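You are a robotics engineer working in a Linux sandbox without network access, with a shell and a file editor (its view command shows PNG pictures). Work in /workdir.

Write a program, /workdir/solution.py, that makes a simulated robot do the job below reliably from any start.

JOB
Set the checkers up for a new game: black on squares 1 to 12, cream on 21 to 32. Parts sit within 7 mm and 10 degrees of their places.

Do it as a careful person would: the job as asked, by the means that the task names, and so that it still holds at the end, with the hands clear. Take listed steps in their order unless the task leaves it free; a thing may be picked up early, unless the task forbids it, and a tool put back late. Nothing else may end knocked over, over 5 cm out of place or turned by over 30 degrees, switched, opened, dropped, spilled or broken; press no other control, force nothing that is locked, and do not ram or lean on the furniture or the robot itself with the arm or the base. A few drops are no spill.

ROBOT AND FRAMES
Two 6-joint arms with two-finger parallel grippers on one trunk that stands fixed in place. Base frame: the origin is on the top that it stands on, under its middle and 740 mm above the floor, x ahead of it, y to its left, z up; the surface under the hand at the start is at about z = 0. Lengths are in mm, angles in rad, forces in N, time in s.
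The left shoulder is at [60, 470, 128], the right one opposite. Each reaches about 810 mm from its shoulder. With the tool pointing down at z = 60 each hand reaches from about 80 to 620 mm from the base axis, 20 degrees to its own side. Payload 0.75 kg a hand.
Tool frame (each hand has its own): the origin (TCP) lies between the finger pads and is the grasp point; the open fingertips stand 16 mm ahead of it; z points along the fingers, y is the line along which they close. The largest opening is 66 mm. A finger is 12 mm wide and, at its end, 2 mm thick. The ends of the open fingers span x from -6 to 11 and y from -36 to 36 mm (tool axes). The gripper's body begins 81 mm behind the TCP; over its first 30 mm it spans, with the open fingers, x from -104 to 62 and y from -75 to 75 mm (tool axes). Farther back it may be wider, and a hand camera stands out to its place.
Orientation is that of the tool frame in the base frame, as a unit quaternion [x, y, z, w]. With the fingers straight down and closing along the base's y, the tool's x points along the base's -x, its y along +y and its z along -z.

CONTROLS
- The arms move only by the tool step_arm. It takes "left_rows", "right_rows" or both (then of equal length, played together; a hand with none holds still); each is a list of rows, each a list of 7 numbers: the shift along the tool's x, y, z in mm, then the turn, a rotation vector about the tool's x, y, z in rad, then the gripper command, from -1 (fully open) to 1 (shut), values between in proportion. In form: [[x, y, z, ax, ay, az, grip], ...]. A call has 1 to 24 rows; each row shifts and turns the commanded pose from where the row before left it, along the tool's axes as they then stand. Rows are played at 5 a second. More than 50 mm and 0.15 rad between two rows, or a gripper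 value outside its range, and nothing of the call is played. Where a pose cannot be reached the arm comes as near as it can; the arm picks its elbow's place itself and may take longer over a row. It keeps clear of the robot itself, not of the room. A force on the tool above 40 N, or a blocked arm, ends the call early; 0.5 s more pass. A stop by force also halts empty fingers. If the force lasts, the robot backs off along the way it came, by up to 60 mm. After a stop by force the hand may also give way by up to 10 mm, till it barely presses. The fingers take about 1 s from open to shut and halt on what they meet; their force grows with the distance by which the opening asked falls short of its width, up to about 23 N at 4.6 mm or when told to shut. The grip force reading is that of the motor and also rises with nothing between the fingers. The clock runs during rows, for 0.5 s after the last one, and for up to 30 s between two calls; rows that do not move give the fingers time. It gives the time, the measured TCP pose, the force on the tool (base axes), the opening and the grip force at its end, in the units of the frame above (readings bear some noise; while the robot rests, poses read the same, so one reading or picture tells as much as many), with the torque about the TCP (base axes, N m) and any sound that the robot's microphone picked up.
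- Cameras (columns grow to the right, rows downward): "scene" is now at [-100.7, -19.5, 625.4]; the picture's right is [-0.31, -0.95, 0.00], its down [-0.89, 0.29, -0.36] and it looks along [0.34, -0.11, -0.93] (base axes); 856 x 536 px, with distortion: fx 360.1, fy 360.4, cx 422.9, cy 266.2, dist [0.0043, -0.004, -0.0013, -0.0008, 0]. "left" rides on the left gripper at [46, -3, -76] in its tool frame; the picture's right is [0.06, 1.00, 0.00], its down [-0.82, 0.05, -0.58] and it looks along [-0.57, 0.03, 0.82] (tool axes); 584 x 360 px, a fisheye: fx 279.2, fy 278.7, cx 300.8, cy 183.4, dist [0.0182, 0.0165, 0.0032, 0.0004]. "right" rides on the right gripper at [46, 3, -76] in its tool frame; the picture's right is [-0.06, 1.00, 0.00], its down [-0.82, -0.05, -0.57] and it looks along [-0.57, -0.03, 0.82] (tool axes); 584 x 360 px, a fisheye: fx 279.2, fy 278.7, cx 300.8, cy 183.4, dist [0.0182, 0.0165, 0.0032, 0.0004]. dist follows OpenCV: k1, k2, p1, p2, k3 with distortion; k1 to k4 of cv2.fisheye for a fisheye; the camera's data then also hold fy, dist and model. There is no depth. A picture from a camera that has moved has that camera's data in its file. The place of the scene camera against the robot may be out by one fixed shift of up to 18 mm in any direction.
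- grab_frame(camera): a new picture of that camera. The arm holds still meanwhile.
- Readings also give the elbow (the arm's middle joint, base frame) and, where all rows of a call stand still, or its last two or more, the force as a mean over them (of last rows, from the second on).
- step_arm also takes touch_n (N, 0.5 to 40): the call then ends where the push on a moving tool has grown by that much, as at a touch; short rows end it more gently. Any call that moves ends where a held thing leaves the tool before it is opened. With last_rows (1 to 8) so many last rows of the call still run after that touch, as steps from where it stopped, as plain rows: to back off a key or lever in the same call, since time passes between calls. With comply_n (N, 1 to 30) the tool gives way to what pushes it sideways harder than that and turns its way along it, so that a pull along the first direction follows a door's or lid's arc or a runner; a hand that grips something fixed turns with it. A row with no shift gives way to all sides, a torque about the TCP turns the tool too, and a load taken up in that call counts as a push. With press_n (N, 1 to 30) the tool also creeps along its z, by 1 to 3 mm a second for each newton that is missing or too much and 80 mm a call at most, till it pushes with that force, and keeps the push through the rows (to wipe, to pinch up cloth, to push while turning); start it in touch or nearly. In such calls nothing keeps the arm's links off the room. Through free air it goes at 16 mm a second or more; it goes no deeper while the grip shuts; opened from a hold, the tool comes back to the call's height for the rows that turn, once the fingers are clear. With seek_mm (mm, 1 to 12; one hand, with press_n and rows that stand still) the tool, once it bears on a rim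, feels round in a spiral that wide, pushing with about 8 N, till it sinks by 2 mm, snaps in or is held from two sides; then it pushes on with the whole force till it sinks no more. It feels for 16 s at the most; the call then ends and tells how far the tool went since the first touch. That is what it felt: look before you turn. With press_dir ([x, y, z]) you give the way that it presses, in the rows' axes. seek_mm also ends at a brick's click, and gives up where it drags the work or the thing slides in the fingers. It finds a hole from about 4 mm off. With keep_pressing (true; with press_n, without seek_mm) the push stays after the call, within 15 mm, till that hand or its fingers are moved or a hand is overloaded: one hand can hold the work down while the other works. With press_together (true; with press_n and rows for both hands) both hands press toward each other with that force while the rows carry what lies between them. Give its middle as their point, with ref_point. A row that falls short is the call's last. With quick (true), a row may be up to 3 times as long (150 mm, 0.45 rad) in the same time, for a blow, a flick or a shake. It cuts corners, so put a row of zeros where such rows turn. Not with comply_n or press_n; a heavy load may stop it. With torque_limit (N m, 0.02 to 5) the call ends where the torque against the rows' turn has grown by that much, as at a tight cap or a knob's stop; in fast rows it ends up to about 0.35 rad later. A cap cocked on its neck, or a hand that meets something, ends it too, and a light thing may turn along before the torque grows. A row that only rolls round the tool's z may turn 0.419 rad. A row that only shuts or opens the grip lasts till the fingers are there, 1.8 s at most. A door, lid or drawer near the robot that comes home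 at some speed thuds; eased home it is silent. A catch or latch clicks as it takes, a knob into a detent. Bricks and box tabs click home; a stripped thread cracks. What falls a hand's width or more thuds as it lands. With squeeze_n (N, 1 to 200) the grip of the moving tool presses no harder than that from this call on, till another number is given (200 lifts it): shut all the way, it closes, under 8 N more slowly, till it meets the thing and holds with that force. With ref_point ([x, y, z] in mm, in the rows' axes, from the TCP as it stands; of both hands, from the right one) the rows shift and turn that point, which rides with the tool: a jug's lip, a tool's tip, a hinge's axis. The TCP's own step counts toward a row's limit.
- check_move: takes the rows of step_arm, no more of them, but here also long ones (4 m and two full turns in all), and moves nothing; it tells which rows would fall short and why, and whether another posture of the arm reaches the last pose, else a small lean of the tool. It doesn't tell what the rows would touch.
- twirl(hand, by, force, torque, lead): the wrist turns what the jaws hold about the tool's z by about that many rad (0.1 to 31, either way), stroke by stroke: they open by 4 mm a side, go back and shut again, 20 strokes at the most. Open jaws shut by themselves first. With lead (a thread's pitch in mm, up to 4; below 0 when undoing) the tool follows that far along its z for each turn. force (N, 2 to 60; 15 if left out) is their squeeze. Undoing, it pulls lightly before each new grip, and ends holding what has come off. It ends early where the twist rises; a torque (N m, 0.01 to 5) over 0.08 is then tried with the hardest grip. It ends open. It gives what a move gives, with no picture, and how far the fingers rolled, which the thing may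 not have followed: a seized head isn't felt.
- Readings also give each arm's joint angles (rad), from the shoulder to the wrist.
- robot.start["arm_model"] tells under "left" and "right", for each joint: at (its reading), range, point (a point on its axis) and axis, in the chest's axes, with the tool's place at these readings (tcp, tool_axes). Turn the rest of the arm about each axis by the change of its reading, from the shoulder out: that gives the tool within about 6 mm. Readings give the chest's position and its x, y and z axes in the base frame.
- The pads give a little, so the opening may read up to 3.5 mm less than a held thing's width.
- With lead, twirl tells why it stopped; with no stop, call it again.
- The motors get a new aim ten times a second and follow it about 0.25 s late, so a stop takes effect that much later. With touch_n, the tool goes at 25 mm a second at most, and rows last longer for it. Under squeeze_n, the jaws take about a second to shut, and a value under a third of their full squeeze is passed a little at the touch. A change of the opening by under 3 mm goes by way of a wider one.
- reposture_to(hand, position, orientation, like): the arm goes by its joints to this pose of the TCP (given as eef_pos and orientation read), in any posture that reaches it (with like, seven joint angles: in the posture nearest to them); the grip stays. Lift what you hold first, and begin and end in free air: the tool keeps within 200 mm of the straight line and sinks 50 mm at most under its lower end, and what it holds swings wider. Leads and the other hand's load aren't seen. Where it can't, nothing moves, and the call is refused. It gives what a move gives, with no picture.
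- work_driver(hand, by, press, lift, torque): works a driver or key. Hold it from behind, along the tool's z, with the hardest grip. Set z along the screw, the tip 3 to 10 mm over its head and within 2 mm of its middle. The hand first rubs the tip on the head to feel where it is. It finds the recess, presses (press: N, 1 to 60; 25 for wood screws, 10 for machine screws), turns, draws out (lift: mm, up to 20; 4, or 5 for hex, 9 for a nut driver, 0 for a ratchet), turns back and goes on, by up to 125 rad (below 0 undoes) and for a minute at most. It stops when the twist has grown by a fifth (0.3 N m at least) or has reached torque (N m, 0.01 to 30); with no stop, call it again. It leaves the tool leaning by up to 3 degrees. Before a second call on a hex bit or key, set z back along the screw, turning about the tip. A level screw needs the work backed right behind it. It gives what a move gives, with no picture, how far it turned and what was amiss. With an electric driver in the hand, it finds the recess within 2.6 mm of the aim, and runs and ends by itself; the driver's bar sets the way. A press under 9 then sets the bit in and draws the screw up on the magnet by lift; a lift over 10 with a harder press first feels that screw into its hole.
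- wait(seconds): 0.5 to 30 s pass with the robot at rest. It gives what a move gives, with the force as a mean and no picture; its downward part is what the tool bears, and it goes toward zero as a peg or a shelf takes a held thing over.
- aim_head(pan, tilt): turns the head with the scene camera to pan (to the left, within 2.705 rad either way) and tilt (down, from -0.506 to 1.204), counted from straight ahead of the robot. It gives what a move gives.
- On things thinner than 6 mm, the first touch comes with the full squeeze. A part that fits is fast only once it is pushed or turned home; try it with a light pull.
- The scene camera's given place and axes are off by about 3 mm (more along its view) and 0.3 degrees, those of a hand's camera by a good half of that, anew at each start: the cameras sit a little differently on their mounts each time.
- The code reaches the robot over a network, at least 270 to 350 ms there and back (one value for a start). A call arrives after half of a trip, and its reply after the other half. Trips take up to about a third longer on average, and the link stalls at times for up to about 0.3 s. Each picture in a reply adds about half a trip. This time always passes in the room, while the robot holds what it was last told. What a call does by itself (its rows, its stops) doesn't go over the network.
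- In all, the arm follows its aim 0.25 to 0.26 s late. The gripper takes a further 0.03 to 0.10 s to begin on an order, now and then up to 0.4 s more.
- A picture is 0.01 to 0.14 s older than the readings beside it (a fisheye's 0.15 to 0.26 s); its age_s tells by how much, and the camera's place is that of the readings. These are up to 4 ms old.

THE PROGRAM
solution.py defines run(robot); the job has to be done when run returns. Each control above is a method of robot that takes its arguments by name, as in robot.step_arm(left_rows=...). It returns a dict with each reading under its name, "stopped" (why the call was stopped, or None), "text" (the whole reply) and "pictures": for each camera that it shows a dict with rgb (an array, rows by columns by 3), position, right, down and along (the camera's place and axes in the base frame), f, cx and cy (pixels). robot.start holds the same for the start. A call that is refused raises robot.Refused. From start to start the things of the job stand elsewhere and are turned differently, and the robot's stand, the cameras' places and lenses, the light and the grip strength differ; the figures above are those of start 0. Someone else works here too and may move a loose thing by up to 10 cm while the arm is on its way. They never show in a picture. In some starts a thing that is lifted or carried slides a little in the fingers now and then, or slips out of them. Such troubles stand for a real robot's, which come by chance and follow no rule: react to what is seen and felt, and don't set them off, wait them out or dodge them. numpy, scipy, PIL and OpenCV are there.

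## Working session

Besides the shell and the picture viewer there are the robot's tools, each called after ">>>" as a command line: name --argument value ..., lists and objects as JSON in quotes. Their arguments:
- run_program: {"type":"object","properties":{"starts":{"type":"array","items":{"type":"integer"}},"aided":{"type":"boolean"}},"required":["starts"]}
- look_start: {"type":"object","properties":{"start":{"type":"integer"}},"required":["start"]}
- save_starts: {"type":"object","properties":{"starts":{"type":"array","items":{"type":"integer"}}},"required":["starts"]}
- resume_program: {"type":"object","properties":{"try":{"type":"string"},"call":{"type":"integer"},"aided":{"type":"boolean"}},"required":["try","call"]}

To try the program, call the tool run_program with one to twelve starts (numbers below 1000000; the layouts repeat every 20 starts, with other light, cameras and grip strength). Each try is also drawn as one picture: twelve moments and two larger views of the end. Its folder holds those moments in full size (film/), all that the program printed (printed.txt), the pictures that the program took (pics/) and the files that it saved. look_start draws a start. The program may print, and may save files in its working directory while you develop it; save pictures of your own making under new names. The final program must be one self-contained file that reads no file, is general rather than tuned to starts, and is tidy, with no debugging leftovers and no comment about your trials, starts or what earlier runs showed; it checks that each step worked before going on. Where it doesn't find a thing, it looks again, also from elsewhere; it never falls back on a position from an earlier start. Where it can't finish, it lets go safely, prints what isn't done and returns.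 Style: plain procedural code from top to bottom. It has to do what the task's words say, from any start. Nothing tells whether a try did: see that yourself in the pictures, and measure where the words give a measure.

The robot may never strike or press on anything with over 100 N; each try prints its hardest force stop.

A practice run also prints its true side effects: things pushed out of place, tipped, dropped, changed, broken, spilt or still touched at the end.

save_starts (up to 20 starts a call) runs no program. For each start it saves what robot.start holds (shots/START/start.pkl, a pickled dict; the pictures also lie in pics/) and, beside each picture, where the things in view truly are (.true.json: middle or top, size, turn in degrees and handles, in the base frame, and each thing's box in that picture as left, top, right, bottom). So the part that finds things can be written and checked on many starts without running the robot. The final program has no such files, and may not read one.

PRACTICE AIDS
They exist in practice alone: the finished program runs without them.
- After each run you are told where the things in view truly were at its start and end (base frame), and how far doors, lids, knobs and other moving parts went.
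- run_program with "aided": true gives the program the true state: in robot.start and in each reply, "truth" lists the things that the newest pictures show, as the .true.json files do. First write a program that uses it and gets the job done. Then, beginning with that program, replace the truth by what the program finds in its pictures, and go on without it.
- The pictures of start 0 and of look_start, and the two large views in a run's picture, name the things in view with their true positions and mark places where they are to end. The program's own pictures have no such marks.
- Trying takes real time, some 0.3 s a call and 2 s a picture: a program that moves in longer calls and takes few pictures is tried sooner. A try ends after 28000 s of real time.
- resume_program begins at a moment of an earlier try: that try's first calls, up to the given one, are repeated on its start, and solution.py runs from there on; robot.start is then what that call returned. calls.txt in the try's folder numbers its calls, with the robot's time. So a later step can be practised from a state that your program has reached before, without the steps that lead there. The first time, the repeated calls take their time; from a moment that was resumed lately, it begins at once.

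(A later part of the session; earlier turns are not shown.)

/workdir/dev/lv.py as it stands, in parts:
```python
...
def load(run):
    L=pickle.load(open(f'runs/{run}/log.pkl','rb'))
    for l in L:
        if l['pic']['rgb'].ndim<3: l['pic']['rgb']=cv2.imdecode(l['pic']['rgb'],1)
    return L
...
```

>>> resume_program --try "052_start253" --call 456

```text
start 253: the program ran to its end; ended at 579 s after 0 calls; force stops 0; side effects: none; picture: runs/055_start253/film.png
truly, at the start (base frame, mm): checker middle [351.0, -262.0, 21.0], turned 4.0 degrees; checker middle [351.0, -206.0, 21.0], turned -68.0 degrees; checker middle [351.0, -151.0, 21.0], turned -33.0 degrees; checker middle [351.0, -95.0, 21.0], turned -170.0 degrees; checker middle [323.0, -179.0, 21.0], turned -28.0 degrees; checker middle [323.0, -123.0, 21.0], turned 18.0 degrees; checker middle [324.0, -68.0, 21.0], turned 91.0 degrees; checker middle [156.0, -234.0, 21.0], turned 104.0 degrees; checker middle [157.0, -179.0, 21.0], turned -132.0 degrees; checker middle [158.0, -123.0, 21.0], turned -86.0 degrees; checker middle [158.0, -68.0, 21.0], turned -5.0 degrees; checker middle [184.0, -262.0, 21.0], turned -61.0 degrees; checker middle [184.0, -151.0, 21.0], turned -107.0 degrees; checker middle [212.0, -179.0, 21.0], turned -17.0 degrees; checker middle [214.0, -68.0, 21.0], turned -79.0 degrees; checker middle [270.0, -234.0, 21.0], turned -128.0 degrees
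truly, at the end (base frame, mm): checker middle [361.0, -241.0, 21.0], turned 5.0 degrees; checker middle [360.0, -186.0, 21.0], turned -67.0 degrees; checker middle [359.0, -130.0, 21.0], turned -31.0 degrees; checker middle [358.0, -75.0, 21.0], turned -169.0 degrees; checker middle [332.0, -159.0, 21.0], turned -26.0 degrees; checker middle [330.0, -103.0, 21.0], turned 19.0 degrees; checker middle [329.0, -48.0, 21.0], turned 92.0 degrees; checker middle [166.0, -218.0, 21.0], turned 105.0 degrees; checker middle [166.0, -162.0, 21.0], turned -131.0 degrees; checker middle [165.0, -107.0, 21.0], turned -84.0 degrees; checker middle [164.0, -51.0, 21.0], turned -4.0 degrees; checker middle [193.0, -245.0, 21.0], turned -60.0 degrees; checker middle [191.0, -134.0, 21.0], turned -106.0 degrees; checker middle [220.0, -161.0, 21.0], turned -16.0 degrees; checker middle [220.0, -50.0, 21.0], turned -78.0 degrees; checker middle [305.0, -247.0, 21.0], turned -36.0 degrees
stopped: stopped in row 7 (right hand): the force on the tool changed by as much as was asked; the commanded pose now lies on the row's line, as far along as the tool got
time: 579.3
right_eef_pos: [65.3, -66.9, 18.8]
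right_orientation: [0.031, 0.999, 0.014, -0.007]
right_contact_force: [-0.5, -2.9, 0.4]
right_moment: [0.16, -0.01, -0.02]
right_finger_gap: 37.3
right_finger_force: 0.1
right_joint angles: [1.55, 0.33, 0.0, 1.861, 0.019, 0.923, 1.599]
right_elbow: [60.3, -318.8, 393.1]
right joints allow a turn about the tool's z of: [1.396, -0.175]
head pan, tilt: [0.0, 1.1]
stops so far: 1, the hardest at 40 N
stopped in row 7 (right hand): the force on the tool changed by as much as was asked; the commanded pose now lies on the row's line, as far along as the tool got
```

```bash
cd /workdir && cp dev/main.py solution.py && cmp solution.py dev/main_v7.py && echo restored; cat dev/debug.py | head -80
```

```text
restored


# ======== debugging wrapper (development only)
import pickle, time, traceback
np.set_printoptions(suppress=True, precision=1, linewidth=200)
LOG=[]; TXT=[]; DEPTH=[0]; NCALL=[0]
def say(*a):
    TXT.append('%3d '%NCALL[0]+'  '*DEPTH[0]+' '.join(str(x) for x in a))
def fm(m):
    return None if m is None else '%s(%.1f,%.1f,%.0f|%.2f,%.2f)'%((m.colour or 'X')[0],*m.place,getattr(m,'strength',0),getattr(m,'face',0))
def fa(x):
    if isinstance(x,SimpleNamespace):
        if hasattr(x,'colour'): return fm(x)
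        if hasattr(x,'picture'): return 'view'
        return ''
    if isinstance(x,(list,tuple)) and len(x) and isinstance(x[0],SimpleNamespace): return '['+' '.join(fa(i) for i in x)+']'
    if isinstance(x,(float,np.floating)): return '%.2f'%x
    if isinstance(x,np.ndarray) and x.shape==(4,4): return 'pose%s'%x[:3,3]
    return str(x)
def wrapf(name,enter=False,args=True):
    f=globals()[name]
    def g(*a,**k):
        s=' '.join(fa(x) for x in a if not (isinstance(x,list) and len(x)>5)) if args else ''
        if enter: say('>',name,s)
        DEPTH[0]+=enter
        try: r=f(*a,**k)
        finally: DEPTH[0]-=enter
        say('<' if enter else '',name,'' if enter else s,'=',fa(r))
        return r
    globals()[name]=g
for n in ('survey','pick_up','put_down','sight_man','descend','inspect','fetch','search_table','draw_board'): wrapf(n,True)
for n in ('next_move','choose_yaw','held_offset','find_board','calibrate','as_expected','find_on_edge','whats_left'): wrapf(n)
wrapf('measure_mount',args=False)
_fm=find_men
def find_men(views,place,reach=50):
    r=_fm(views,place,reach)
    if reach==50 or len(views)>1: say('find_men',place,'=',fa(r))
    return r
_bs=find_bare_spots
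def find_bare_spots(*a):
    r=_bs(*a); say('bare',' '.join('%.0f,%.0f'%tuple(p[:2]) for p in r)); return r
_drive=drive
def drive(hand,goal,stride=30,**o):
    a=hand.aim; r=_drive(hand,goal,stride,**o)
    if hand.board is not None:
        P=true_pose(hand); tilt=np.degrees(P[:2,2])
        say('drive',(goal-a)[:3,3],'-> at',P[:3,3],'tip %.1f'%tip_height(hand),'lag',(hand.read-hand.aim)[:3,3],'tilt',tilt,'gap %.1f'%hand.gap,'push %.1f'%hand.push,'' if r else 'STOPPED')
    return r
_look=look
def look(hand,*a):
    old=hand.shift; v=_look(hand,*a); pic=LAST[0]
    vv=v or make_view(pic,true_pose(hand)@hand.mount,hand.mount,hand.gap)
    say('look #%d'%len(LOG),'LOST' if v is None else '','n',edges_in_sight(vv),'at',true_pose(hand)[:3,3],'tip %.1f'%tip_height(hand),'dshift',hand.shift-old,'twist',np.degrees(Rotation.from_matrix(hand.twist).as_rotvec()))
    LOG.append(dict(pic=pic,pose=vv.pose,ok=v is not None,mount=hand.mount,gap=hand.gap,board=hand.board,call=NCALL[0]))
    return v
LAST=[None]
class Spy:
    def __init__(s,r): s.r=r; s.start=r.start; s.Refused=r.Refused
    def __getattr__(s,n):
        f=getattr(s.r,n)
        def g(**k):
            NCALL[0]+=1
            out=f(**k)
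            if n=='grab_frame': LAST[0]=out['pictures'][k['camera']]
            if out.get('stopped'): say('!! stopped:',out['stopped'])
            if 'out of reach' in out.get('text','') and n=='step_arm': say('!! short',[l for l in out['text'].split('\n') if 'out of reach' in l])
            if n=='check_move' and 'short' in out['text']: say('!! check',out['text'][:200].replace('\n',' | '))
            for key in out:
                if 'sound' in key or 'heard' in key: say('!!',key,out[key])
            return out
        return g
_run=run
def run(robot):
    try: _run(Spy(robot))
    except Exception: print(traceback.format_exc()[-900:])
    open('trace.txt','w').write('\n'.join(TXT)+'\n')
    pickle.dump([{k:v for k,v in l.items() if k!='pic'}|{'pic':{k:(cv2.imencode('.jpg',v,[1,97])[1] if k=='rgb' else v) for k,v in l['pic'].items()}} for l in LOG],open('log.pkl','wb'))
    print('calls',NCALL[0],'surveys',sum('> survey' in t for t in TXT),'picks',sum('> pick_up' in t for t in TXT),'fails',sum(t.endswith('= False') and ('< pick_up' in t or '< put_down' in t) for t in TXT),'cpu %.0f'%time.process_time())
```

```bash
cd /workdir && head -8 runs/052_start253/calls.txt; head -6 runs/052_start254/calls.txt; cat > solution.py <<'EOF'
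def run(robot):
    print("stopped:", robot.start["stopped"])
    print("\n".join(l for l in robot.start["text"].splitlines() if not l.startswith(("right_", "chest"))))
EOF
python - <<'EOF'
import json,glob
for t in sorted(glob.glob('/workdir/runs/05[02]_start*')):
    j=json.load(open(t+'/pics/000_left.json')); k=json.load(open(t+'/pics/000_right.json'))
    print(t[-3:],[round(x) for x in j['position']],[round(x) for x in k['position']], [l.split()[1] for l in open(t+'/calls.txt')][:5])
EOF
```

```text
1 1.1 s step_arm
2 2.7 s step_arm
3 4.0 s step_arm
4 5.7 s step_arm
5 6.1 s grab_frame
6 7.4 s check_move
7 10.3 s step_arm
8 10.7 s grab_frame
1 1.1 s step_arm
2 2.7 s step_arm
3 3.9 s step_arm
4 5.6 s step_arm
5 5.9 s grab_frame
6 7.0 s check_move
240 [351, 466, 356] [351, -428, 361] ['1.1', '2.8', '4.0', '5.8', '6.1']
241 [350, 467, 335] [349, -430, 340] ['1.2', '3.0', '4.3', '6.1', '6.6']
242 [243, -7, 294] [321, -462, 361] ['1.1', '5.1', '6.3', '7.7', '8.0']
243 [242, -7, 295] [236, -393, 378] ['1.1', '5.2', '6.6', '8.3', '8.6']
244 [352, 467, 362] [287, -467, 368] ['1.1', '2.8', '4.1', '5.6', '5.9']
245 [352, 466, 372] [238, -419, 378] ['1.2', '2.8', '4.1', '5.8', '6.1']
246 [350, 468, 280] [287, -425, 414] ['1.1', '2.7', '4.0', '5.7', '6.1']
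247 [352, 466, 367] [231, -395, 372] ['1.1', '2.8', '4.0', '5.7', '6.0']
248 [350, 468, 281] [300, -447, 399] ['1.1', '2.8', '4.0', '5.7', '6.0']
249 [350, 466, 280] [244, -299, 425] ['1.1', '2.8', '4.1', '6.4', '6.7']
250 [243, -9, 294] [312, -423, 351] ['1.1', '5.2', '6.5', '8.0', '8.4']
251 [350, 468, 347] [262, -459, 353] ['1.1', '2.7', '3.9', '5.3', '5.6']
252 [350, 466, 359] [322, -385, 365] ['1.1', '2.7', '3.9', '5.5', '5.9']
253 [244, -12, 289] [249, -422, 408] ['1.1', '2.7', '4.0', '5.7', '6.1']
254 [350, 467, 361] [221, -384, 366] ['1.1', '2.7', '3.9', '5.6', '5.9']
255 [351, 467, 362] [262, -343, 367] ['1.1', '2.7', '4.0', '5.8', '6.1']
256 [352, 466, 364] [294, -376, 370] ['1.1', '2.9', '4.1', '5.9', '6.2']
257 [352, 467, 330] [286, -428, 336] ['1.1', '2.7', '4.0', '5.2', '5.5']
258 [351, 466, 281] [264, -478, 407] ['1.1', '2.8', '4.0', '5.9', '6.3']
259 [350, 467, 281] [284, -367, 383] ['1.1', '2.9', '4.1', '5.8', '6.2']
```

>>> resume_program --try "052_start253" --call 2

```text
start 253: the program ran to its end; ended at 3 s after 0 calls; force stops 1, the hardest at 40 N; side effects: none; picture: runs/056_start253/film.png
truly, at the start (base frame, mm): checker middle [351.0, -262.0, 21.0], turned 4.0 degrees; checker middle [351.0, -206.0, 21.0], turned -68.0 degrees; checker middle [351.0, -151.0, 21.0], turned -33.0 degrees; checker middle [351.0, -95.0, 21.0], turned -170.0 degrees; checker middle [323.0, -179.0, 21.0], turned -28.0 degrees; checker middle [323.0, -123.0, 21.0], turned 18.0 degrees; checker middle [324.0, -68.0, 21.0], turned 91.0 degrees; checker middle [156.0, -234.0, 21.0], turned 104.0 degrees; checker middle [157.0, -179.0, 21.0], turned -132.0 degrees; checker middle [158.0, -123.0, 21.0], turned -86.0 degrees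; checker middle [158.0, -68.0, 21.0], turned -5.0 degrees; checker middle [184.0, -262.0, 21.0], turned -61.0 degrees; checker middle [184.0, -151.0, 21.0], turned -107.0 degrees; checker middle [212.0, -179.0, 21.0], turned -17.0 degrees; checker middle [214.0, -68.0, 21.0], turned -79.0 degrees; checker middle [270.0, -234.0, 21.0], turned -128.0 degrees
truly, at the end (base frame, mm): checker middle [351.0, -262.0, 21.0], turned 4.0 degrees; checker middle [351.0, -206.0, 21.0], turned -68.0 degrees; checker middle [351.0, -151.0, 21.0], turned -33.0 degrees; checker middle [351.0, -95.0, 21.0], turned -170.0 degrees; checker middle [323.0, -179.0, 21.0], turned -28.0 degrees; checker middle [323.0, -123.0, 21.0], turned 18.0 degrees; checker middle [324.0, -68.0, 21.0], turned 91.0 degrees; checker middle [156.0, -234.0, 21.0], turned 104.0 degrees; checker middle [157.0, -179.0, 21.0], turned -132.0 degrees; checker middle [158.0, -123.0, 21.0], turned -86.0 degrees; checker middle [158.0, -68.0, 21.0], turned -5.0 degrees; checker middle [184.0, -262.0, 21.0], turned -61.0 degrees; checker middle [184.0, -151.0, 21.0], turned -107.0 degrees; checker middle [212.0, -179.0, 21.0], turned -17.0 degrees; checker middle [214.0, -68.0, 21.0], turned -79.0 degrees; checker middle [270.0, -234.0, 21.0], turned -128.0 degrees
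stopped: stopped in row 3 (left hand): the force on the tool passed its limit at 40 N (the readings are from after the stop); the commanded pose is now the measured one
time: 2.7
left_eef_pos: [298.3, 11.1, 204.7]
left_orientation: [0.003, 0.998, 0.05, -0.025]
left_contact_force: [1.7, -3.1, 2.6]
left_moment: [-0.3, -0.23, 0.0]
left_finger_gap: 66.1
left_finger_force: 0.1
left_joint angles: [1.093, 0.932, 0.0, 0.138, -0.002, 2.183, 1.086]
left_elbow: [187.2, 226.1, 259.7]
left joints allow a turn about the tool's z of: [4.014, -1.92]
head pan, tilt: [-0.634, 0.984]
stops so far: 1, the hardest at 40 N
stopped in row 3 (left hand): the force on the tool passed its limit at 40 N (the readings are from after the stop); the commanded pose is now the measured one
```

```bash
cd /workdir && cp dev/main.py solution.py && cmp solution.py dev/main_v7.py && echo restored
```

```text
restored
```

```bash
cd /workdir && python - <<'EOF'
import json,glob,pickle,numpy as np
seen={}
for t in sorted(glob.glob('/workdir/runs/0*_start*')):
    try:
        j=json.load(open(t+'/pics/000_left.json')); k=json.load(open(t+'/pics/000_right.json'))
        c=[l.split()[1] for l in open(t+'/calls.txt')][:3]
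    except Exception as e: continue
    s=int(t.split('start')[1])
    if j['position'][1]<200 or k['position'][1]>-250 or k['position'][2]>440:
        seen.setdefault(s,[[round(x) for x in j['position']],[round(x) for x in k['position']]]).append((t[-12:].split('/')[-1].split('_')[0],c[1:2]))
for s in sorted(seen): print(s,*seen[s])
st=pickle.load(open(sorted(glob.glob('shots/*/start.pkl'))[0],'rb'))
print(st['arm_model']['left']); print([k for k in st])
print(st['left_joint angles'])
for f in sorted(glob.glob('shots/*/start.pkl')):
    st=pickle.load(open(f,'rb')); print(f.split('/')[1],st['left_joint angles'][3],st['right_joint angles'][3],end=' | ')
EOF
```

```text
0 [243, -5, 294] [229, -413, 320] ('038', ['5.1']) ('039', ['5.1'])
134 [242, -7, 294] [286, -396, 415] ('034', ['5.2'])
136 [242, 3, 293] [272, -364, 341] ('034', ['5.2']) ('035', ['5.2'])
200 [242, -9, 294] [275, -446, 422] ('037', ['5.2'])
203 [242, -5, 294] [235, -352, 377] ('037', ['5.2'])
218 [242, -6, 294] [314, -423, 323] ('041', ['5.2'])
219 [244, -13, 288] [243, -336, 351] ('041', ['5.3'])
227 [243, -10, 294] [259, -456, 377] ('044', ['5.2']) ('046', ['5.2']) ('047', ['5.2']) ('049', ['5.2'])
237 [241, -10, 296] [348, -417, 333] ('048', ['5.3']) ('049', ['5.3'])
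242 [243, -7, 294] [321, -462, 361] ('050', ['5.1'])
243 [242, -7, 295] [236, -393, 378] ('050', ['5.2'])
250 [243, -9, 294] [312, -423, 351] ('052', ['5.2'])
253 [244, -12, 289] [249, -422, 408] ('052', ['2.7'])
{'at': [1.11928, 0.74648, 0.0, 0.45431, 0.00035, 1.96018, 1.11404], 'range': [[-3.05433, 3.05433], [-1.81514, 1.22173], [0.0, 0.0], [0.03491, 3.10669], [-3.05433, 3.05433], [-1.8326, 2.19911], [-3.05433, 3.05433]], 'point': [[60.0, 470.0, -48.0], [60.0, 470.0, 0.0], [60.0, 470.0, 0.0], [168.0, 247.4, 179.8], [249.3, 79.6, 252.2], [290.0, -4.3, 288.4], [289.1, -2.5, 183.6]], 'axis': [[0.0, 0.0, -1.0], [0.8998, 0.4363, 0.0], [0.0, 0.0, 0.0], [0.8998, 0.4363, 0.0], [-0.4068, 0.8389, -0.3617], [0.8999, 0.4362, -0.0004], [0.0088, -0.0171, 0.9998]], 'slides': [False, False, False, False, False, False, False], 'tcp': [288.3, -0.9, 88.6], 'tool_axes': [[-1.0, 0.0045, 0.008], [0.0047, 0.9998, 0.0171], [-0.008, 0.0171, -0.9998]]}
['stopped', 'text', 'time', 'left_eef_pos', 'left_orientation', 'left_contact_force', 'left_moment', 'left_finger_gap', 'left_finger_force', 'left_joint angles', 'left_elbow', 'right_eef_pos', 'right_orientation', 'right_contact_force', 'right_moment', 'right_finger_gap', 'right_finger_force', 'right_joint angles', 'right_elbow', 'chest position', 'chest axes', 'head pan, tilt', 'pictures', 'arm_model']
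[1.119, 0.747, 0.0, 0.454, 0.0, 1.96, 1.114]
0 0.454 1.955 | 1 0.407 1.656 | 10 1.555 1.681 | 11 1.731 1.518 | 12 1.449 1.663 | 13 1.733 1.574 | 14 1.401 1.682 | 15 1.628 1.936 | 16 1.733 1.461 | 17 1.508 1.737 | 18 1.532 1.761 | 19 1.506 1.745 | 2 0.358 1.457 | 227 0.284 1.681 | 228 1.616 1.974 | 3 1.538 1.534 | 4 1.555 1.794 | 5 1.583 1.81 | 6 1.731 1.623 | 7 1.576 1.824 | 8 1.574 1.705 | 9 1.45 1.599 | 
```

```bash
cd /workdir && cat > solution.py <<'EOF'
def run(robot):
    print(robot.start["left_joint angles"], robot.start["left_eef_pos"])
    for side, y in (("left", 430), ("right", -430)):
        try:
            r = robot.reposture_to(hand=side, position=[326, y, 251], orientation=[0, 1, 0, 0], like=[0, -0.3, 0, 1.8, 0, 1.6, 0])
            print(side, r["time"], r["stopped"], r[side + "_eef_pos"], r[side + "_orientation"], r[side + "_joint angles"], r[side + "_finger_gap"])
        except robot.Refused as e:
            print("refused", e)
    print(r["text"][-300:])
    r = robot.step_arm(left_rows=[[0, 0, 0, 0, 0, 0, -1]] * 2)
    print(r["left_eef_pos"])
EOF
```

```text
(no output)
```

>>> run_program --starts '[253,219,227,2]'

```text
start 253: the program ran to its end; ended at 6 s after 3 calls; force stops 0; side effects: none; picture: runs/057_start253/film.png
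truly, at the start (base frame, mm): checker middle [351.0, -262.0, 21.0], turned 4.0 degrees; checker middle [351.0, -206.0, 21.0], turned -68.0 degrees; checker middle [351.0, -151.0, 21.0], turned -33.0 degrees; checker middle [351.0, -95.0, 21.0], turned -170.0 degrees; checker middle [323.0, -179.0, 21.0], turned -28.0 degrees; checker middle [323.0, -123.0, 21.0], turned 18.0 degrees; checker middle [324.0, -68.0, 21.0], turned 91.0 degrees; checker middle [156.0, -234.0, 21.0], turned 104.0 degrees; checker middle [157.0, -179.0, 21.0], turned -132.0 degrees; checker middle [158.0, -123.0, 21.0], turned -86.0 degrees; checker middle [158.0, -68.0, 21.0], turned -5.0 degrees; checker middle [184.0, -262.0, 21.0], turned -61.0 degrees; checker middle [184.0, -151.0, 21.0], turned -107.0 degrees; checker middle [212.0, -179.0, 21.0], turned -17.0 degrees; checker middle [214.0, -68.0, 21.0], turned -79.0 degrees; checker middle [270.0, -234.0, 21.0], turned -128.0 degrees
truly, at the end (base frame, mm): checker middle [351.0, -262.0, 21.0], turned 4.0 degrees; checker middle [351.0, -206.0, 21.0], turned -68.0 degrees; checker middle [351.0, -151.0, 21.0], turned -33.0 degrees; checker middle [351.0, -95.0, 21.0], turned -170.0 degrees; checker middle [323.0, -179.0, 21.0], turned -28.0 degrees; checker middle [323.0, -123.0, 21.0], turned 18.0 degrees; checker middle [324.0, -68.0, 21.0], turned 91.0 degrees; checker middle [156.0, -234.0, 21.0], turned 104.0 degrees; checker middle [157.0, -179.0, 21.0], turned -132.0 degrees; checker middle [158.0, -123.0, 21.0], turned -86.0 degrees; checker middle [158.0, -68.0, 21.0], turned -5.0 degrees; checker middle [184.0, -262.0, 21.0], turned -61.0 degrees; checker middle [184.0, -151.0, 21.0], turned -107.0 degrees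; checker middle [212.0, -179.0, 21.0], turned -17.0 degrees; checker middle [214.0, -68.0, 21.0], turned -79.0 degrees; checker middle [270.0, -234.0, 21.0], turned -128.0 degrees
[1.126, 0.892, 0.0, 0.187, 0.0, 2.087, 1.121] [289.0, -8.6, 212.2]
left 2.8 None [411.2, 97.4, 234.3] [0.0, 1.0, 0.019, -0.018] [0.815, 0.885, 0.0, 0.117, -0.002, 2.192, 0.813] 66.1
right 4.2 None [325.0, -429.6, 251.1] [0.0, 1.0, -0.001, -0.003] [0.152, -0.295, 0.0, 1.805, 0.0, 1.639, 0.152] 66.1
t: [0.0, 0.13, -0.04]
right_finger_gap: 66.1
right_finger_force: 0.0
right_joint angles: [0.152, -0.295, 0.0, 1.805, 0.0, 1.639, 0.152]
right_elbow: [31.5, -474.9, 432.2]
chest position: [0.2, 0.1, 128.0]
chest axes: [[1.0, 0.0, 0.0], [0.0, 1.0, 0.0], [0.0, 0.0, 1.0]]
head pan, tilt: [-0.634, 0.984]
[413.2, 96.3, 226.1]

start 219: the program ran to its end; ended at 5 s after 3 calls; force stops 0; side effects: none; picture: runs/057_start219/film.png
truly, at the start (base frame, mm): checker middle [351.0, -262.0, 21.0], turned 4.0 degrees; checker middle [351.0, -206.0, 21.0], turned -68.0 degrees; checker middle [351.0, -151.0, 21.0], turned -33.0 degrees; checker middle [351.0, -95.0, 21.0], turned -170.0 degrees; checker middle [323.0, -179.0, 21.0], turned -28.0 degrees; checker middle [323.0, -123.0, 21.0], turned 18.0 degrees; checker middle [324.0, -68.0, 21.0], turned 91.0 degrees; checker middle [156.0, -234.0, 21.0], turned 104.0 degrees; checker middle [157.0, -179.0, 21.0], turned -132.0 degrees; checker middle [158.0, -123.0, 21.0], turned -86.0 degrees; checker middle [158.0, -68.0, 21.0], turned -5.0 degrees; checker middle [184.0, -262.0, 21.0], turned -61.0 degrees; checker middle [184.0, -151.0, 21.0], turned -107.0 degrees; checker middle [212.0, -179.0, 21.0], turned -17.0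 degrees; checker middle [214.0, -68.0, 21.0], turned -79.0 degrees; checker middle [270.0, -234.0, 21.0], turned -128.0 degrees
truly, at the end (base frame, mm): checker middle [351.0, -262.0, 21.0], turned 4.0 degrees; checker middle [351.0, -206.0, 21.0], turned -68.0 degrees; checker middle [351.0, -151.0, 21.0], turned -33.0 degrees; checker middle [351.0, -95.0, 21.0], turned -170.0 degrees; checker middle [323.0, -179.0, 21.0], turned -28.0 degrees; checker middle [323.0, -123.0, 21.0], turned 18.0 degrees; checker middle [324.0, -68.0, 21.0], turned 91.0 degrees; checker middle [156.0, -234.0, 21.0], turned 104.0 degrees; checker middle [157.0, -179.0, 21.0], turned -132.0 degrees; checker middle [158.0, -123.0, 21.0], turned -86.0 degrees; checker middle [158.0, -68.0, 21.0], turned -5.0 degrees; checker middle [184.0, -262.0, 21.0], turned -61.0 degrees; checker middle [184.0, -151.0, 21.0], turned -107.0 degrees; checker middle [212.0, -179.0, 21.0], turned -17.0 degrees; checker middle [214.0, -68.0, 21.0], turned -79.0 degrees; checker middle [270.0, -234.0, 21.0], turned -128.0 degrees
[1.126, 0.852, 0.0, 0.274, 0.0, 2.046, 1.119] [288.6, -8.1, 210.7]
left 2.6 None [324.2, 429.8, 242.1] [0.0, 1.0, 0.003, -0.018] [0.152, -0.279, 0.0, 1.82, -0.002, 1.637, 0.15] 66.0
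right 4.1 None [325.3, -429.1, 251.0] [-0.001, 1.0, -0.001, -0.001] [0.155, -0.297, 0.0, 1.805, -0.002, 1.635, 0.152] 66.0
0.05, 0.18, 0.01]
right_finger_gap: 66.0
right_finger_force: 0.0
right_joint angles: [0.155, -0.297, 0.0, 1.805, -0.002, 1.635, 0.152]
right_elbow: [31.6, -476.0, 431.0]
chest position: [0.1, -0.0, 127.9]
chest axes: [[1.0, 0.0, 0.0], [0.0, 1.0, 0.0], [0.0, 0.0, 1.0]]
head pan, tilt: [-0.326, 1.066]
[325.0, 429.6, 243.5]

start 227: the program ran to its end; ended at 5 s after 3 calls; force stops 0; side effects: none; picture: runs/057_start227/film.png
truly, at the start (base frame, mm): checker middle [351.0, -312.0, 21.0], turned 4.0 degrees; checker middle [351.0, -256.0, 21.0], turned -68.0 degrees; checker middle [352.0, -201.0, 21.0], turned -33.0 degrees; checker middle [351.0, -145.0, 21.0], turned -170.0 degrees; checker middle [323.0, -228.0, 21.0], turned -28.0 degrees; checker middle [323.0, -173.0, 21.0], turned 18.0 degrees; checker middle [324.0, -118.0, 21.0], turned 91.0 degrees; checker middle [156.0, -284.0, 21.0], turned 104.0 degrees; checker middle [157.0, -228.0, 21.0], turned -132.0 degrees; checker middle [158.0, -173.0, 21.0], turned -86.0 degrees; checker middle [158.0, -118.0, 21.0], turned -5.0 degrees; checker middle [184.0, -312.0, 21.0], turned -61.0 degrees; checker middle [184.0, -201.0, 21.0], turned -107.0 degrees; checker middle [212.0, -228.0, 21.0], turned -17.0 degrees; checker middle [214.0, -118.0, 21.0], turned -79.0 degrees; checker middle [270.0, -284.0, 21.0], turned -128.0 degrees
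truly, at the end (base frame, mm): checker middle [351.0, -312.0, 21.0], turned 4.0 degrees; checker middle [351.0, -256.0, 21.0], turned -68.0 degrees; checker middle [352.0, -201.0, 21.0], turned -33.0 degrees; checker middle [351.0, -145.0, 21.0], turned -170.0 degrees; checker middle [323.0, -228.0, 21.0], turned -28.0 degrees; checker middle [323.0, -173.0, 21.0], turned 18.0 degrees; checker middle [324.0, -118.0, 21.0], turned 91.0 degrees; checker middle [156.0, -284.0, 21.0], turned 104.0 degrees; checker middle [157.0, -228.0, 21.0], turned -132.0 degrees; checker middle [158.0, -173.0, 21.0], turned -86.0 degrees; checker middle [158.0, -118.0, 21.0], turned -5.0 degrees; checker middle [184.0, -312.0, 21.0], turned -61.0 degrees; checker middle [184.0, -201.0, 21.0], turned -107.0 degrees; checker middle [212.0, -228.0, 21.0], turned -17.0 degrees; checker middle [214.0, -118.0, 21.0], turned -79.0 degrees; checker middle [270.0, -284.0, 21.0], turned -128.0 degrees
[1.124, 0.834, 0.0, 0.284, 0.002, 2.04, 1.117] [288.3, -6.8, 217.3]
left 2.6 None [327.0, 429.1, 246.1] [0.002, 1.0, -0.001, -0.01] [0.148, -0.279, 0.0, 1.806, 0.005, 1.635, 0.145] 66.0
right 3.9 None [325.1, -430.6, 251.1] [0.0, 1.0, 0.0, -0.002] [0.148, -0.297, 0.0, 1.806, 0.0, 1.637, 0.147] 66.2
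 [-0.07, 0.1, -0.01]
right_finger_gap: 66.2
right_finger_force: 0.0
right_joint angles: [0.148, -0.297, 0.0, 1.806, 0.0, 1.637, 0.147]
right_elbow: [31.7, -471.6, 430.8]
chest position: [-0.0, 0.0, 127.8]
chest axes: [[1.0, 0.0, 0.0], [0.0, 1.0, 0.0], [0.0, 0.0, 1.0]]
head pan, tilt: [-0.648, 1.058]
[326.7, 429.2, 245.8]

start 2: the program ran to its end; ended at 5 s after 3 calls; force stops 0; side effects: none; picture: runs/057_start2/film.png
truly, at the start (base frame, mm): checker middle [401.0, -262.0, 21.0], turned 4.0 degrees; checker middle [401.0, -206.0, 21.0], turned -68.0 degrees; checker middle [402.0, -151.0, 21.0], turned -33.0 degrees; checker middle [401.0, -95.0, 21.0], turned -170.0 degrees; checker middle [373.0, -178.0, 21.0], turned -28.0 degrees; checker middle [373.0, -123.0, 21.0], turned 18.0 degrees; checker middle [374.0, -68.0, 21.0], turned 91.0 degrees; checker middle [206.0, -234.0, 21.0], turned 104.0 degrees; checker middle [207.0, -178.0, 21.0], turned -132.0 degrees; checker middle [208.0, -123.0, 21.0], turned -86.0 degrees; checker middle [208.0, -68.0, 21.0], turned -5.0 degrees; checker middle [234.0, -262.0, 21.0], turned -61.0 degrees; checker middle [234.0, -151.0, 21.0], turned -107.0 degrees; checker middle [262.0, -178.0, 21.0], turned -17.0 degrees; checker middle [264.0, -68.0, 21.0], turned -79.0 degrees; checker middle [320.0, -234.0, 21.0], turned -128.0 degrees
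truly, at the end (base frame, mm): checker middle [401.0, -262.0, 21.0], turned 4.0 degrees; checker middle [401.0, -206.0, 21.0], turned -68.0 degrees; checker middle [402.0, -151.0, 21.0], turned -33.0 degrees; checker middle [401.0, -95.0, 21.0], turned -170.0 degrees; checker middle [373.0, -178.0, 21.0], turned -28.0 degrees; checker middle [373.0, -123.0, 21.0], turned 18.0 degrees; checker middle [374.0, -68.0, 21.0], turned 91.0 degrees; checker middle [206.0, -234.0, 21.0], turned 104.0 degrees; checker middle [207.0, -178.0, 21.0], turned -132.0 degrees; checker middle [208.0, -123.0, 21.0], turned -86.0 degrees; checker middle [208.0, -68.0, 21.0], turned -5.0 degrees; checker middle [234.0, -262.0, 21.0], turned -61.0 degrees; checker middle [234.0, -151.0, 21.0], turned -107.0 degrees; checker middle [262.0, -178.0, 21.0], turned -17.0 degrees; checker middle [264.0, -68.0, 21.0], turned -79.0 degrees; checker middle [320.0, -234.0, 21.0], turned -128.0 degrees
[1.122, 0.796, 0.0, 0.358, 0.0, 2.005, 1.117] [288.2, -4.9, 217.2]
left 2.5 None [327.5, 428.4, 246.0] [0.001, 1.0, 0.001, -0.011] [0.152, -0.276, 0.0, 1.803, 0.002, 1.635, 0.15] 66.1
right 4.1 None [327.4, -429.0, 247.2] [0.0, 1.0, -0.002, -0.01] [0.152, -0.278, 0.0, 1.801, 0.0, 1.639, 0.152] 66.0
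 [0.01, 0.12, -0.01]
right_finger_gap: 66.0
right_finger_force: 0.2
right_joint angles: [0.152, -0.278, 0.0, 1.801, 0.0, 1.639, 0.152]
right_elbow: [34.3, -475.2, 434.1]
chest position: [0.1, -0.1, 128.1]
chest axes: [[1.0, 0.0, 0.0], [0.0, 1.0, 0.0], [0.0, 0.0, 1.0]]
head pan, tilt: [-0.068, 1.084]
[327.3, 428.5, 245.6]
```

```bash
cd /workdir && cp dev/main.py solution.py && grep -n "withdraw(" dev/main.py
```

```text
567:def withdraw(hand):
616:    withdraw(hand)
698:    withdraw(hand)
909:    withdraw(hand)
932:    withdraw(hand)
1007:    withdraw(helper)
```

```bash
cd /workdir && cat > solution.py <<'EOF'
def show(r):
    print(r["time"], r["stopped"], r["left_eef_pos"], r["left_orientation"], r["left_joint angles"], r["left_contact_force"])
    print("   ", [l for l in r["text"].splitlines() if not l.startswith(("left_", "right_", "chest", "time", "head", "right joints", "left joints"))])

def run(robot):
    show(robot.start)
    print(robot.check_move(left_rows=[[-40, 430, -30, 0, 0, 0, -1]])["text"])
    for _ in range(4):
        try:
            r = robot.reposture_to(hand="left", position=[326, 430, 251], orientation=[0, 1, 0, 0], like=[0, -0.3, 0, 1.8, 0, 1.6, 0])
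            show(r)
        except robot.Refused as e:
            print("refused", e)
EOF
```

```text
(no output)
```

>>> run_program --starts '[253]'

```text
start 253: the program ran to its end; ended at 7 s after 5 calls; force stops 1, the hardest at 40 N; side effects: none; picture: runs/058_start253/film.png
truly, at the start (base frame, mm): checker middle [351.0, -262.0, 21.0], turned 4.0 degrees; checker middle [351.0, -206.0, 21.0], turned -68.0 degrees; checker middle [351.0, -151.0, 21.0], turned -33.0 degrees; checker middle [351.0, -95.0, 21.0], turned -170.0 degrees; checker middle [323.0, -179.0, 21.0], turned -28.0 degrees; checker middle [323.0, -123.0, 21.0], turned 18.0 degrees; checker middle [324.0, -68.0, 21.0], turned 91.0 degrees; checker middle [156.0, -234.0, 21.0], turned 104.0 degrees; checker middle [157.0, -179.0, 21.0], turned -132.0 degrees; checker middle [158.0, -123.0, 21.0], turned -86.0 degrees; checker middle [158.0, -68.0, 21.0], turned -5.0 degrees; checker middle [184.0, -262.0, 21.0], turned -61.0 degrees; checker middle [184.0, -151.0, 21.0], turned -107.0 degrees; checker middle [212.0, -179.0, 21.0], turned -17.0 degrees; checker middle [214.0, -68.0, 21.0], turned -79.0 degrees; checker middle [270.0, -234.0, 21.0], turned -128.0 degrees
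truly, at the end (base frame, mm): checker middle [351.0, -262.0, 21.0], turned 4.0 degrees; checker middle [351.0, -206.0, 21.0], turned -68.0 degrees; checker middle [351.0, -151.0, 21.0], turned -33.0 degrees; checker middle [351.0, -95.0, 21.0], turned -170.0 degrees; checker middle [323.0, -179.0, 21.0], turned -28.0 degrees; checker middle [323.0, -123.0, 21.0], turned 18.0 degrees; checker middle [324.0, -68.0, 21.0], turned 91.0 degrees; checker middle [156.0, -234.0, 21.0], turned 104.0 degrees; checker middle [157.0, -179.0, 21.0], turned -132.0 degrees; checker middle [158.0, -123.0, 21.0], turned -86.0 degrees; checker middle [158.0, -68.0, 21.0], turned -5.0 degrees; checker middle [184.0, -262.0, 21.0], turned -61.0 degrees; checker middle [184.0, -151.0, 21.0], turned -107.0 degrees; checker middle [212.0, -179.0, 21.0], turned -17.0 degrees; checker middle [214.0, -68.0, 21.0], turned -79.0 degrees; checker middle [270.0, -234.0, 21.0], turned -128.0 degrees
0.0 None [289.0, -8.6, 212.2] [0.002, 1.0, 0.011, -0.005] [1.126, 0.892, 0.0, 0.187, 0.0, 2.087, 1.121] [-0.3, -0.3, -1.5]
    []
every row is in reach
2.0 stopped (left hand): the force on the tool passed its limit at 40 N (the readings are from after the stop); the commanded pose is now the measured one [376.5, 63.7, 222.2] [0.009, 0.999, 0.029, -0.023] [0.909, 0.894, 0.0, 0.148, -0.002, 2.175, 0.888] [5.2, -8.4, 3.8]
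    ['stops so far: 1, the hardest at 40 N', 'stopped (left hand): the force on the tool passed its limit at 40 N (the readings are from after the stop); the commanded pose is now the measured one']
5.0 None [327.7, 429.3, 246.5] [0.002, 1.0, 0.003, -0.009] [0.152, -0.279, 0.0, 1.805, -0.002, 1.634, 0.148] [5.4, -2.1, 2.9]
    ['stops so far: 1, the hardest at 40 N']
6.1 None [327.5, 429.4, 246.3] [0.002, 1.0, 0.003, -0.009] [0.152, -0.279, 0.0, 1.806, -0.002, 1.634, 0.148] [6.4, -1.2, 3.4]
    ['stops so far: 1, the hardest at 40 N']
7.2 None [327.4, 429.4, 246.2] [0.002, 1.0, 0.003, -0.009] [0.152, -0.279, 0.0, 1.806, -0.002, 1.634, 0.148] [5.7, -1.1, 3.3]
    ['stops so far: 1, the hardest at 40 N']
```

```bash
cd /workdir && cat > solution.py <<'EOF'
import numpy as np
def show(t, r):
    print(t, r["time"], (r["stopped"] or "")[:60], r["left_eef_pos"], r["left_joint angles"], r["left_contact_force"])

def run(robot):
    r = robot.start
    show("start", r)
    p0, j0 = np.array(r["left_eef_pos"]), r["left_joint angles"]
    UP = [0, -0.3, 0, 1.8, 0, 1.6, 0]
    inward = np.array([60, 470, p0[2]]) - p0; inward /= np.linalg.norm(inward)
    for k, (a, dz) in enumerate([(100, 0), (40, -40), (100, 0), (200, 0), (40, -40), (200, 0)]):
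        for _ in range(3):
            try:
                r = robot.reposture_to(hand="left", position=(p0 + a * inward + [0, 0, dz]).tolist(), orientation=[0, 1, 0, 0], like=UP)
            except robot.Refused as e:
                print("refused", e); break
            show("  in %d %d" % (a, dz), r)
            if r["left_joint angles"][3] > 0.6: break
        try:
            r = robot.reposture_to(hand="left", position=(p0 + [0, 0, 4]).tolist(), orientation=[0, 1, 0, 0], like=[1.126, 1.0, 0, 0.05, 0, 2.15, 1.12])
            show("out", r)
        except robot.Refused as e:
            print("refused", e)
EOF
```

```text
(no output)
```

>>> run_program --starts '[253]'

```text
start 253: the program ran to its end; ended at 28 s after 13 calls; force stops 1, the hardest at 40 N; side effects: none; picture: runs/059_start253/film.png
truly, at the start (base frame, mm): checker middle [351.0, -262.0, 21.0], turned 4.0 degrees; checker middle [351.0, -206.0, 21.0], turned -68.0 degrees; checker middle [351.0, -151.0, 21.0], turned -33.0 degrees; checker middle [351.0, -95.0, 21.0], turned -170.0 degrees; checker middle [323.0, -179.0, 21.0], turned -28.0 degrees; checker middle [323.0, -123.0, 21.0], turned 18.0 degrees; checker middle [324.0, -68.0, 21.0], turned 91.0 degrees; checker middle [156.0, -234.0, 21.0], turned 104.0 degrees; checker middle [157.0, -179.0, 21.0], turned -132.0 degrees; checker middle [158.0, -123.0, 21.0], turned -86.0 degrees; checker middle [158.0, -68.0, 21.0], turned -5.0 degrees; checker middle [184.0, -262.0, 21.0], turned -61.0 degrees; checker middle [184.0, -151.0, 21.0], turned -107.0 degrees; checker middle [212.0, -179.0, 21.0], turned -17.0 degrees; checker middle [214.0, -68.0, 21.0], turned -79.0 degrees; checker middle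 [270.0, -234.0, 21.0], turned -128.0 degrees
truly, at the end (base frame, mm): checker middle [351.0, -262.0, 21.0], turned 4.0 degrees; checker middle [351.0, -206.0, 21.0], turned -68.0 degrees; checker middle [351.0, -151.0, 21.0], turned -33.0 degrees; checker middle [351.0, -95.0, 21.0], turned -170.0 degrees; checker middle [323.0, -179.0, 21.0], turned -28.0 degrees; checker middle [323.0, -123.0, 21.0], turned 18.0 degrees; checker middle [324.0, -68.0, 21.0], turned 91.0 degrees; checker middle [156.0, -234.0, 21.0], turned 104.0 degrees; checker middle [157.0, -179.0, 21.0], turned -132.0 degrees; checker middle [158.0, -123.0, 21.0], turned -86.0 degrees; checker middle [158.0, -68.0, 21.0], turned -5.0 degrees; checker middle [184.0, -262.0, 21.0], turned -61.0 degrees; checker middle [184.0, -151.0, 21.0], turned -107.0 degrees; checker middle [212.0, -179.0, 21.0], turned -17.0 degrees; checker middle [214.0, -68.0, 21.0], turned -79.0 degrees; checker middle [270.0, -234.0, 21.0], turned -128.0 degrees
start 0.0  [289.0, -8.6, 212.2] [1.126, 0.892, 0.0, 0.187, 0.0, 2.087, 1.121] [-0.3, -0.3, -1.5]
  in 100 0 1.7 stopped (left hand): the force on the tool passed its limit  [282.9, 4.1, 207.7] [1.126, 0.932, 0.0, 0.127, -0.002, 2.189, 1.121] [6.5, -12.5, 7.9]
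  in 100 0 4.1  [247.9, 78.9, 201.4] [1.124, 0.281, 0.0, 1.286, 0.0, 1.606, 1.119] [4.0, -10.1, 2.1]
out 6.2  [289.3, -9.2, 210.8] [1.126, 0.813, 0.0, 0.346, 0.0, 1.997, 1.121] [-3.6, 8.5, -2.8]
  in 40 -40 8.0  [272.5, 26.4, 155.5] [1.124, 0.517, 0.0, 1.07, 0.0, 1.597, 1.121] [6.4, -11.9, 1.3]
out 9.8  [289.5, -9.3, 210.5] [1.124, 0.812, 0.0, 0.353, 0.0, 1.991, 1.121] [-3.6, 8.4, -3.0]
  in 100 0 12.0  [247.3, 80.1, 199.2] [1.124, 0.278, 0.0, 1.297, 0.0, 1.602, 1.119] [4.3, -9.3, 2.3]
out 14.1  [289.6, -9.8, 212.7] [1.124, 0.812, 0.0, 0.346, 0.0, 1.993, 1.121] [-1.1, 3.5, 0.1]
  in 200 0 16.7  [204.2, 171.2, 205.4] [1.121, -0.07, 0.0, 1.728, 0.0, 1.511, 1.117] [3.6, -6.3, 2.3]
out 19.3  [288.9, -8.3, 209.0] [1.124, 0.801, 0.0, 0.377, 0.0, 1.983, 1.121] [-5.2, 10.9, -4.4]
  in 40 -40 21.1  [272.4, 26.8, 154.8] [1.124, 0.515, 0.0, 1.073, 0.0, 1.593, 1.121] [5.2, -12.4, 2.3]
out 22.9  [289.2, -9.5, 211.6] [1.124, 0.812, 0.0, 0.347, 0.0, 1.993, 1.121] [-3.2, 6.1, -2.1]
  in 200 0 25.5  [204.2, 170.7, 205.1] [1.122, -0.068, 0.0, 1.728, 0.0, 1.51, 1.117] [2.8, -7.1, 2.5]
out 28.1  [288.8, -8.9, 209.9] [1.126, 0.806, 0.0, 0.363, 0.0, 1.99, 1.121] [-3.2, 7.6, -3.5]
```

```bash
cd /workdir && cat > solution.py <<'EOF'
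import numpy as np
def show(t, r):
    print(t, r["time"], (r["stopped"] or "")[:60], r["left_eef_pos"], r["left_joint angles"], r["left_contact_force"], [l[:150] for l in r["text"].splitlines() if "reach" in l])

def run(robot):
    r = robot.start
    show("start", r)
    p0 = np.array(r["left_eef_pos"])
    UP = [0, -0.3, 0, 1.8, 0, 1.6, 0]
    inward = np.array([60, 470, p0[2]]) - p0; inward /= np.linalg.norm(inward)
    r = robot.step_arm(left_rows=[[-2 * inward[0], 2 * inward[1], 0, 0, 0, 0, -1]] * 4 + [[0, 0, 0, 0, 0, 0, -1]])
    show("step", r)
    for _ in range(2):
        r = robot.reposture_to(hand="left", position=[326, 430, 251], orientation=[0, 1, 0, 0], like=UP)
        show("rep", r)
EOF
```

```text
(no output)
```

>>> run_program --starts '[253,219]'

```text
start 253: the program ran to its end; ended at 6 s after 3 calls; force stops 1, the hardest at 40 N; side effects: none; picture: runs/060_start253/film.png
truly, at the start (base frame, mm): checker middle [351.0, -262.0, 21.0], turned 4.0 degrees; checker middle [351.0, -206.0, 21.0], turned -68.0 degrees; checker middle [351.0, -151.0, 21.0], turned -33.0 degrees; checker middle [351.0, -95.0, 21.0], turned -170.0 degrees; checker middle [323.0, -179.0, 21.0], turned -28.0 degrees; checker middle [323.0, -123.0, 21.0], turned 18.0 degrees; checker middle [324.0, -68.0, 21.0], turned 91.0 degrees; checker middle [156.0, -234.0, 21.0], turned 104.0 degrees; checker middle [157.0, -179.0, 21.0], turned -132.0 degrees; checker middle [158.0, -123.0, 21.0], turned -86.0 degrees; checker middle [158.0, -68.0, 21.0], turned -5.0 degrees; checker middle [184.0, -262.0, 21.0], turned -61.0 degrees; checker middle [184.0, -151.0, 21.0], turned -107.0 degrees; checker middle [212.0, -179.0, 21.0],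 turned -17.0 degrees; checker middle [214.0, -68.0, 21.0], turned -79.0 degrees; checker middle [270.0, -234.0, 21.0], turned -128.0 degrees
truly, at the end (base frame, mm): checker middle [351.0, -262.0, 21.0], turned 4.0 degrees; checker middle [351.0, -206.0, 21.0], turned -68.0 degrees; checker middle [351.0, -151.0, 21.0], turned -33.0 degrees; checker middle [351.0, -95.0, 21.0], turned -170.0 degrees; checker middle [323.0, -179.0, 21.0], turned -28.0 degrees; checker middle [323.0, -123.0, 21.0], turned 18.0 degrees; checker middle [324.0, -68.0, 21.0], turned 91.0 degrees; checker middle [156.0, -234.0, 21.0], turned 104.0 degrees; checker middle [157.0, -179.0, 21.0], turned -132.0 degrees; checker middle [158.0, -123.0, 21.0], turned -86.0 degrees; checker middle [158.0, -68.0, 21.0], turned -5.0 degrees; checker middle [184.0, -262.0, 21.0], turned -61.0 degrees; checker middle [184.0, -151.0, 21.0], turned -107.0 degrees; checker middle [212.0, -179.0, 21.0], turned -17.0 degrees; checker middle [214.0, -68.0, 21.0], turned -79.0 degrees; checker middle [270.0, -234.0, 21.0], turned -128.0 degrees
start 0.0  [289.0, -8.6, 212.2] [1.126, 0.892, 0.0, 0.187, 0.0, 2.087, 1.121] [-0.3, -0.3, -1.5] []
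step 1.6 stopped in row 5 (left hand): the force on the tool passed i [285.4, -1.3, 198.3] [1.126, 0.944, 0.0, 0.138, 0.0, 2.161, 1.121] [-0.3, 1.9, -1.5] []
rep 4.5  [327.7, 429.3, 246.4] [0.154, -0.276, 0.0, 1.803, -0.002, 1.637, 0.152] [5.4, -2.1, 2.8] []
rep 5.6  [327.5, 429.3, 246.0] [0.154, -0.276, 0.0, 1.805, -0.002, 1.637, 0.152] [6.4, -1.2, 3.4] []

start 219: the program ran to its end; ended at 5 s after 3 calls; force stops 0; side effects: none; picture: runs/060_start219/film.png
truly, at the start (base frame, mm): checker middle [351.0, -262.0, 21.0], turned 4.0 degrees; checker middle [351.0, -206.0, 21.0], turned -68.0 degrees; checker middle [351.0, -151.0, 21.0], turned -33.0 degrees; checker middle [351.0, -95.0, 21.0], turned -170.0 degrees; checker middle [323.0, -179.0, 21.0], turned -28.0 degrees; checker middle [323.0, -123.0, 21.0], turned 18.0 degrees; checker middle [324.0, -68.0, 21.0], turned 91.0 degrees; checker middle [156.0, -234.0, 21.0], turned 104.0 degrees; checker middle [157.0, -179.0, 21.0], turned -132.0 degrees; checker middle [158.0, -123.0, 21.0], turned -86.0 degrees; checker middle [158.0, -68.0, 21.0], turned -5.0 degrees; checker middle [184.0, -262.0, 21.0], turned -61.0 degrees; checker middle [184.0, -151.0, 21.0], turned -107.0 degrees; checker middle [212.0, -179.0, 21.0], turned -17.0 degrees; checker middle [214.0, -68.0, 21.0], turned -79.0 degrees; checker middle [270.0, -234.0, 21.0], turned -128.0 degrees
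truly, at the end (base frame, mm): checker middle [351.0, -262.0, 21.0], turned 4.0 degrees; checker middle [351.0, -206.0, 21.0], turned -68.0 degrees; checker middle [351.0, -151.0, 21.0], turned -33.0 degrees; checker middle [351.0, -95.0, 21.0], turned -170.0 degrees; checker middle [323.0, -179.0, 21.0], turned -28.0 degrees; checker middle [323.0, -123.0, 21.0], turned 18.0 degrees; checker middle [324.0, -68.0, 21.0], turned 91.0 degrees; checker middle [156.0, -234.0, 21.0], turned 104.0 degrees; checker middle [157.0, -179.0, 21.0], turned -132.0 degrees; checker middle [158.0, -123.0, 21.0], turned -86.0 degrees; checker middle [158.0, -68.0, 21.0], turned -5.0 degrees; checker middle [184.0, -262.0, 21.0], turned -61.0 degrees; checker middle [184.0, -151.0, 21.0], turned -107.0 degrees; checker middle [212.0, -179.0, 21.0], turned -17.0 degrees; checker middle [214.0, -68.0, 21.0], turned -79.0 degrees; checker middle [270.0, -234.0, 21.0], turned -128.0 degrees
start 0.0  [288.6, -8.1, 210.7] [1.126, 0.852, 0.0, 0.274, 0.0, 2.046, 1.119] [-0.5, 1.7, -0.7] []
step 1.7  [284.6, 0.8, 196.9] [1.124, 0.738, 0.0, 0.543, 0.0, 1.927, 1.117] [2.0, -4.3, -2.0] []
rep 4.2  [327.0, 429.3, 246.6] [0.152, -0.278, 0.0, 1.805, -0.002, 1.639, 0.15] [4.5, -1.1, 2.4] []
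rep 5.2  [326.8, 429.3, 246.3] [0.152, -0.278, 0.0, 1.805, -0.002, 1.639, 0.15] [4.9, -0.7, 2.7] []
```

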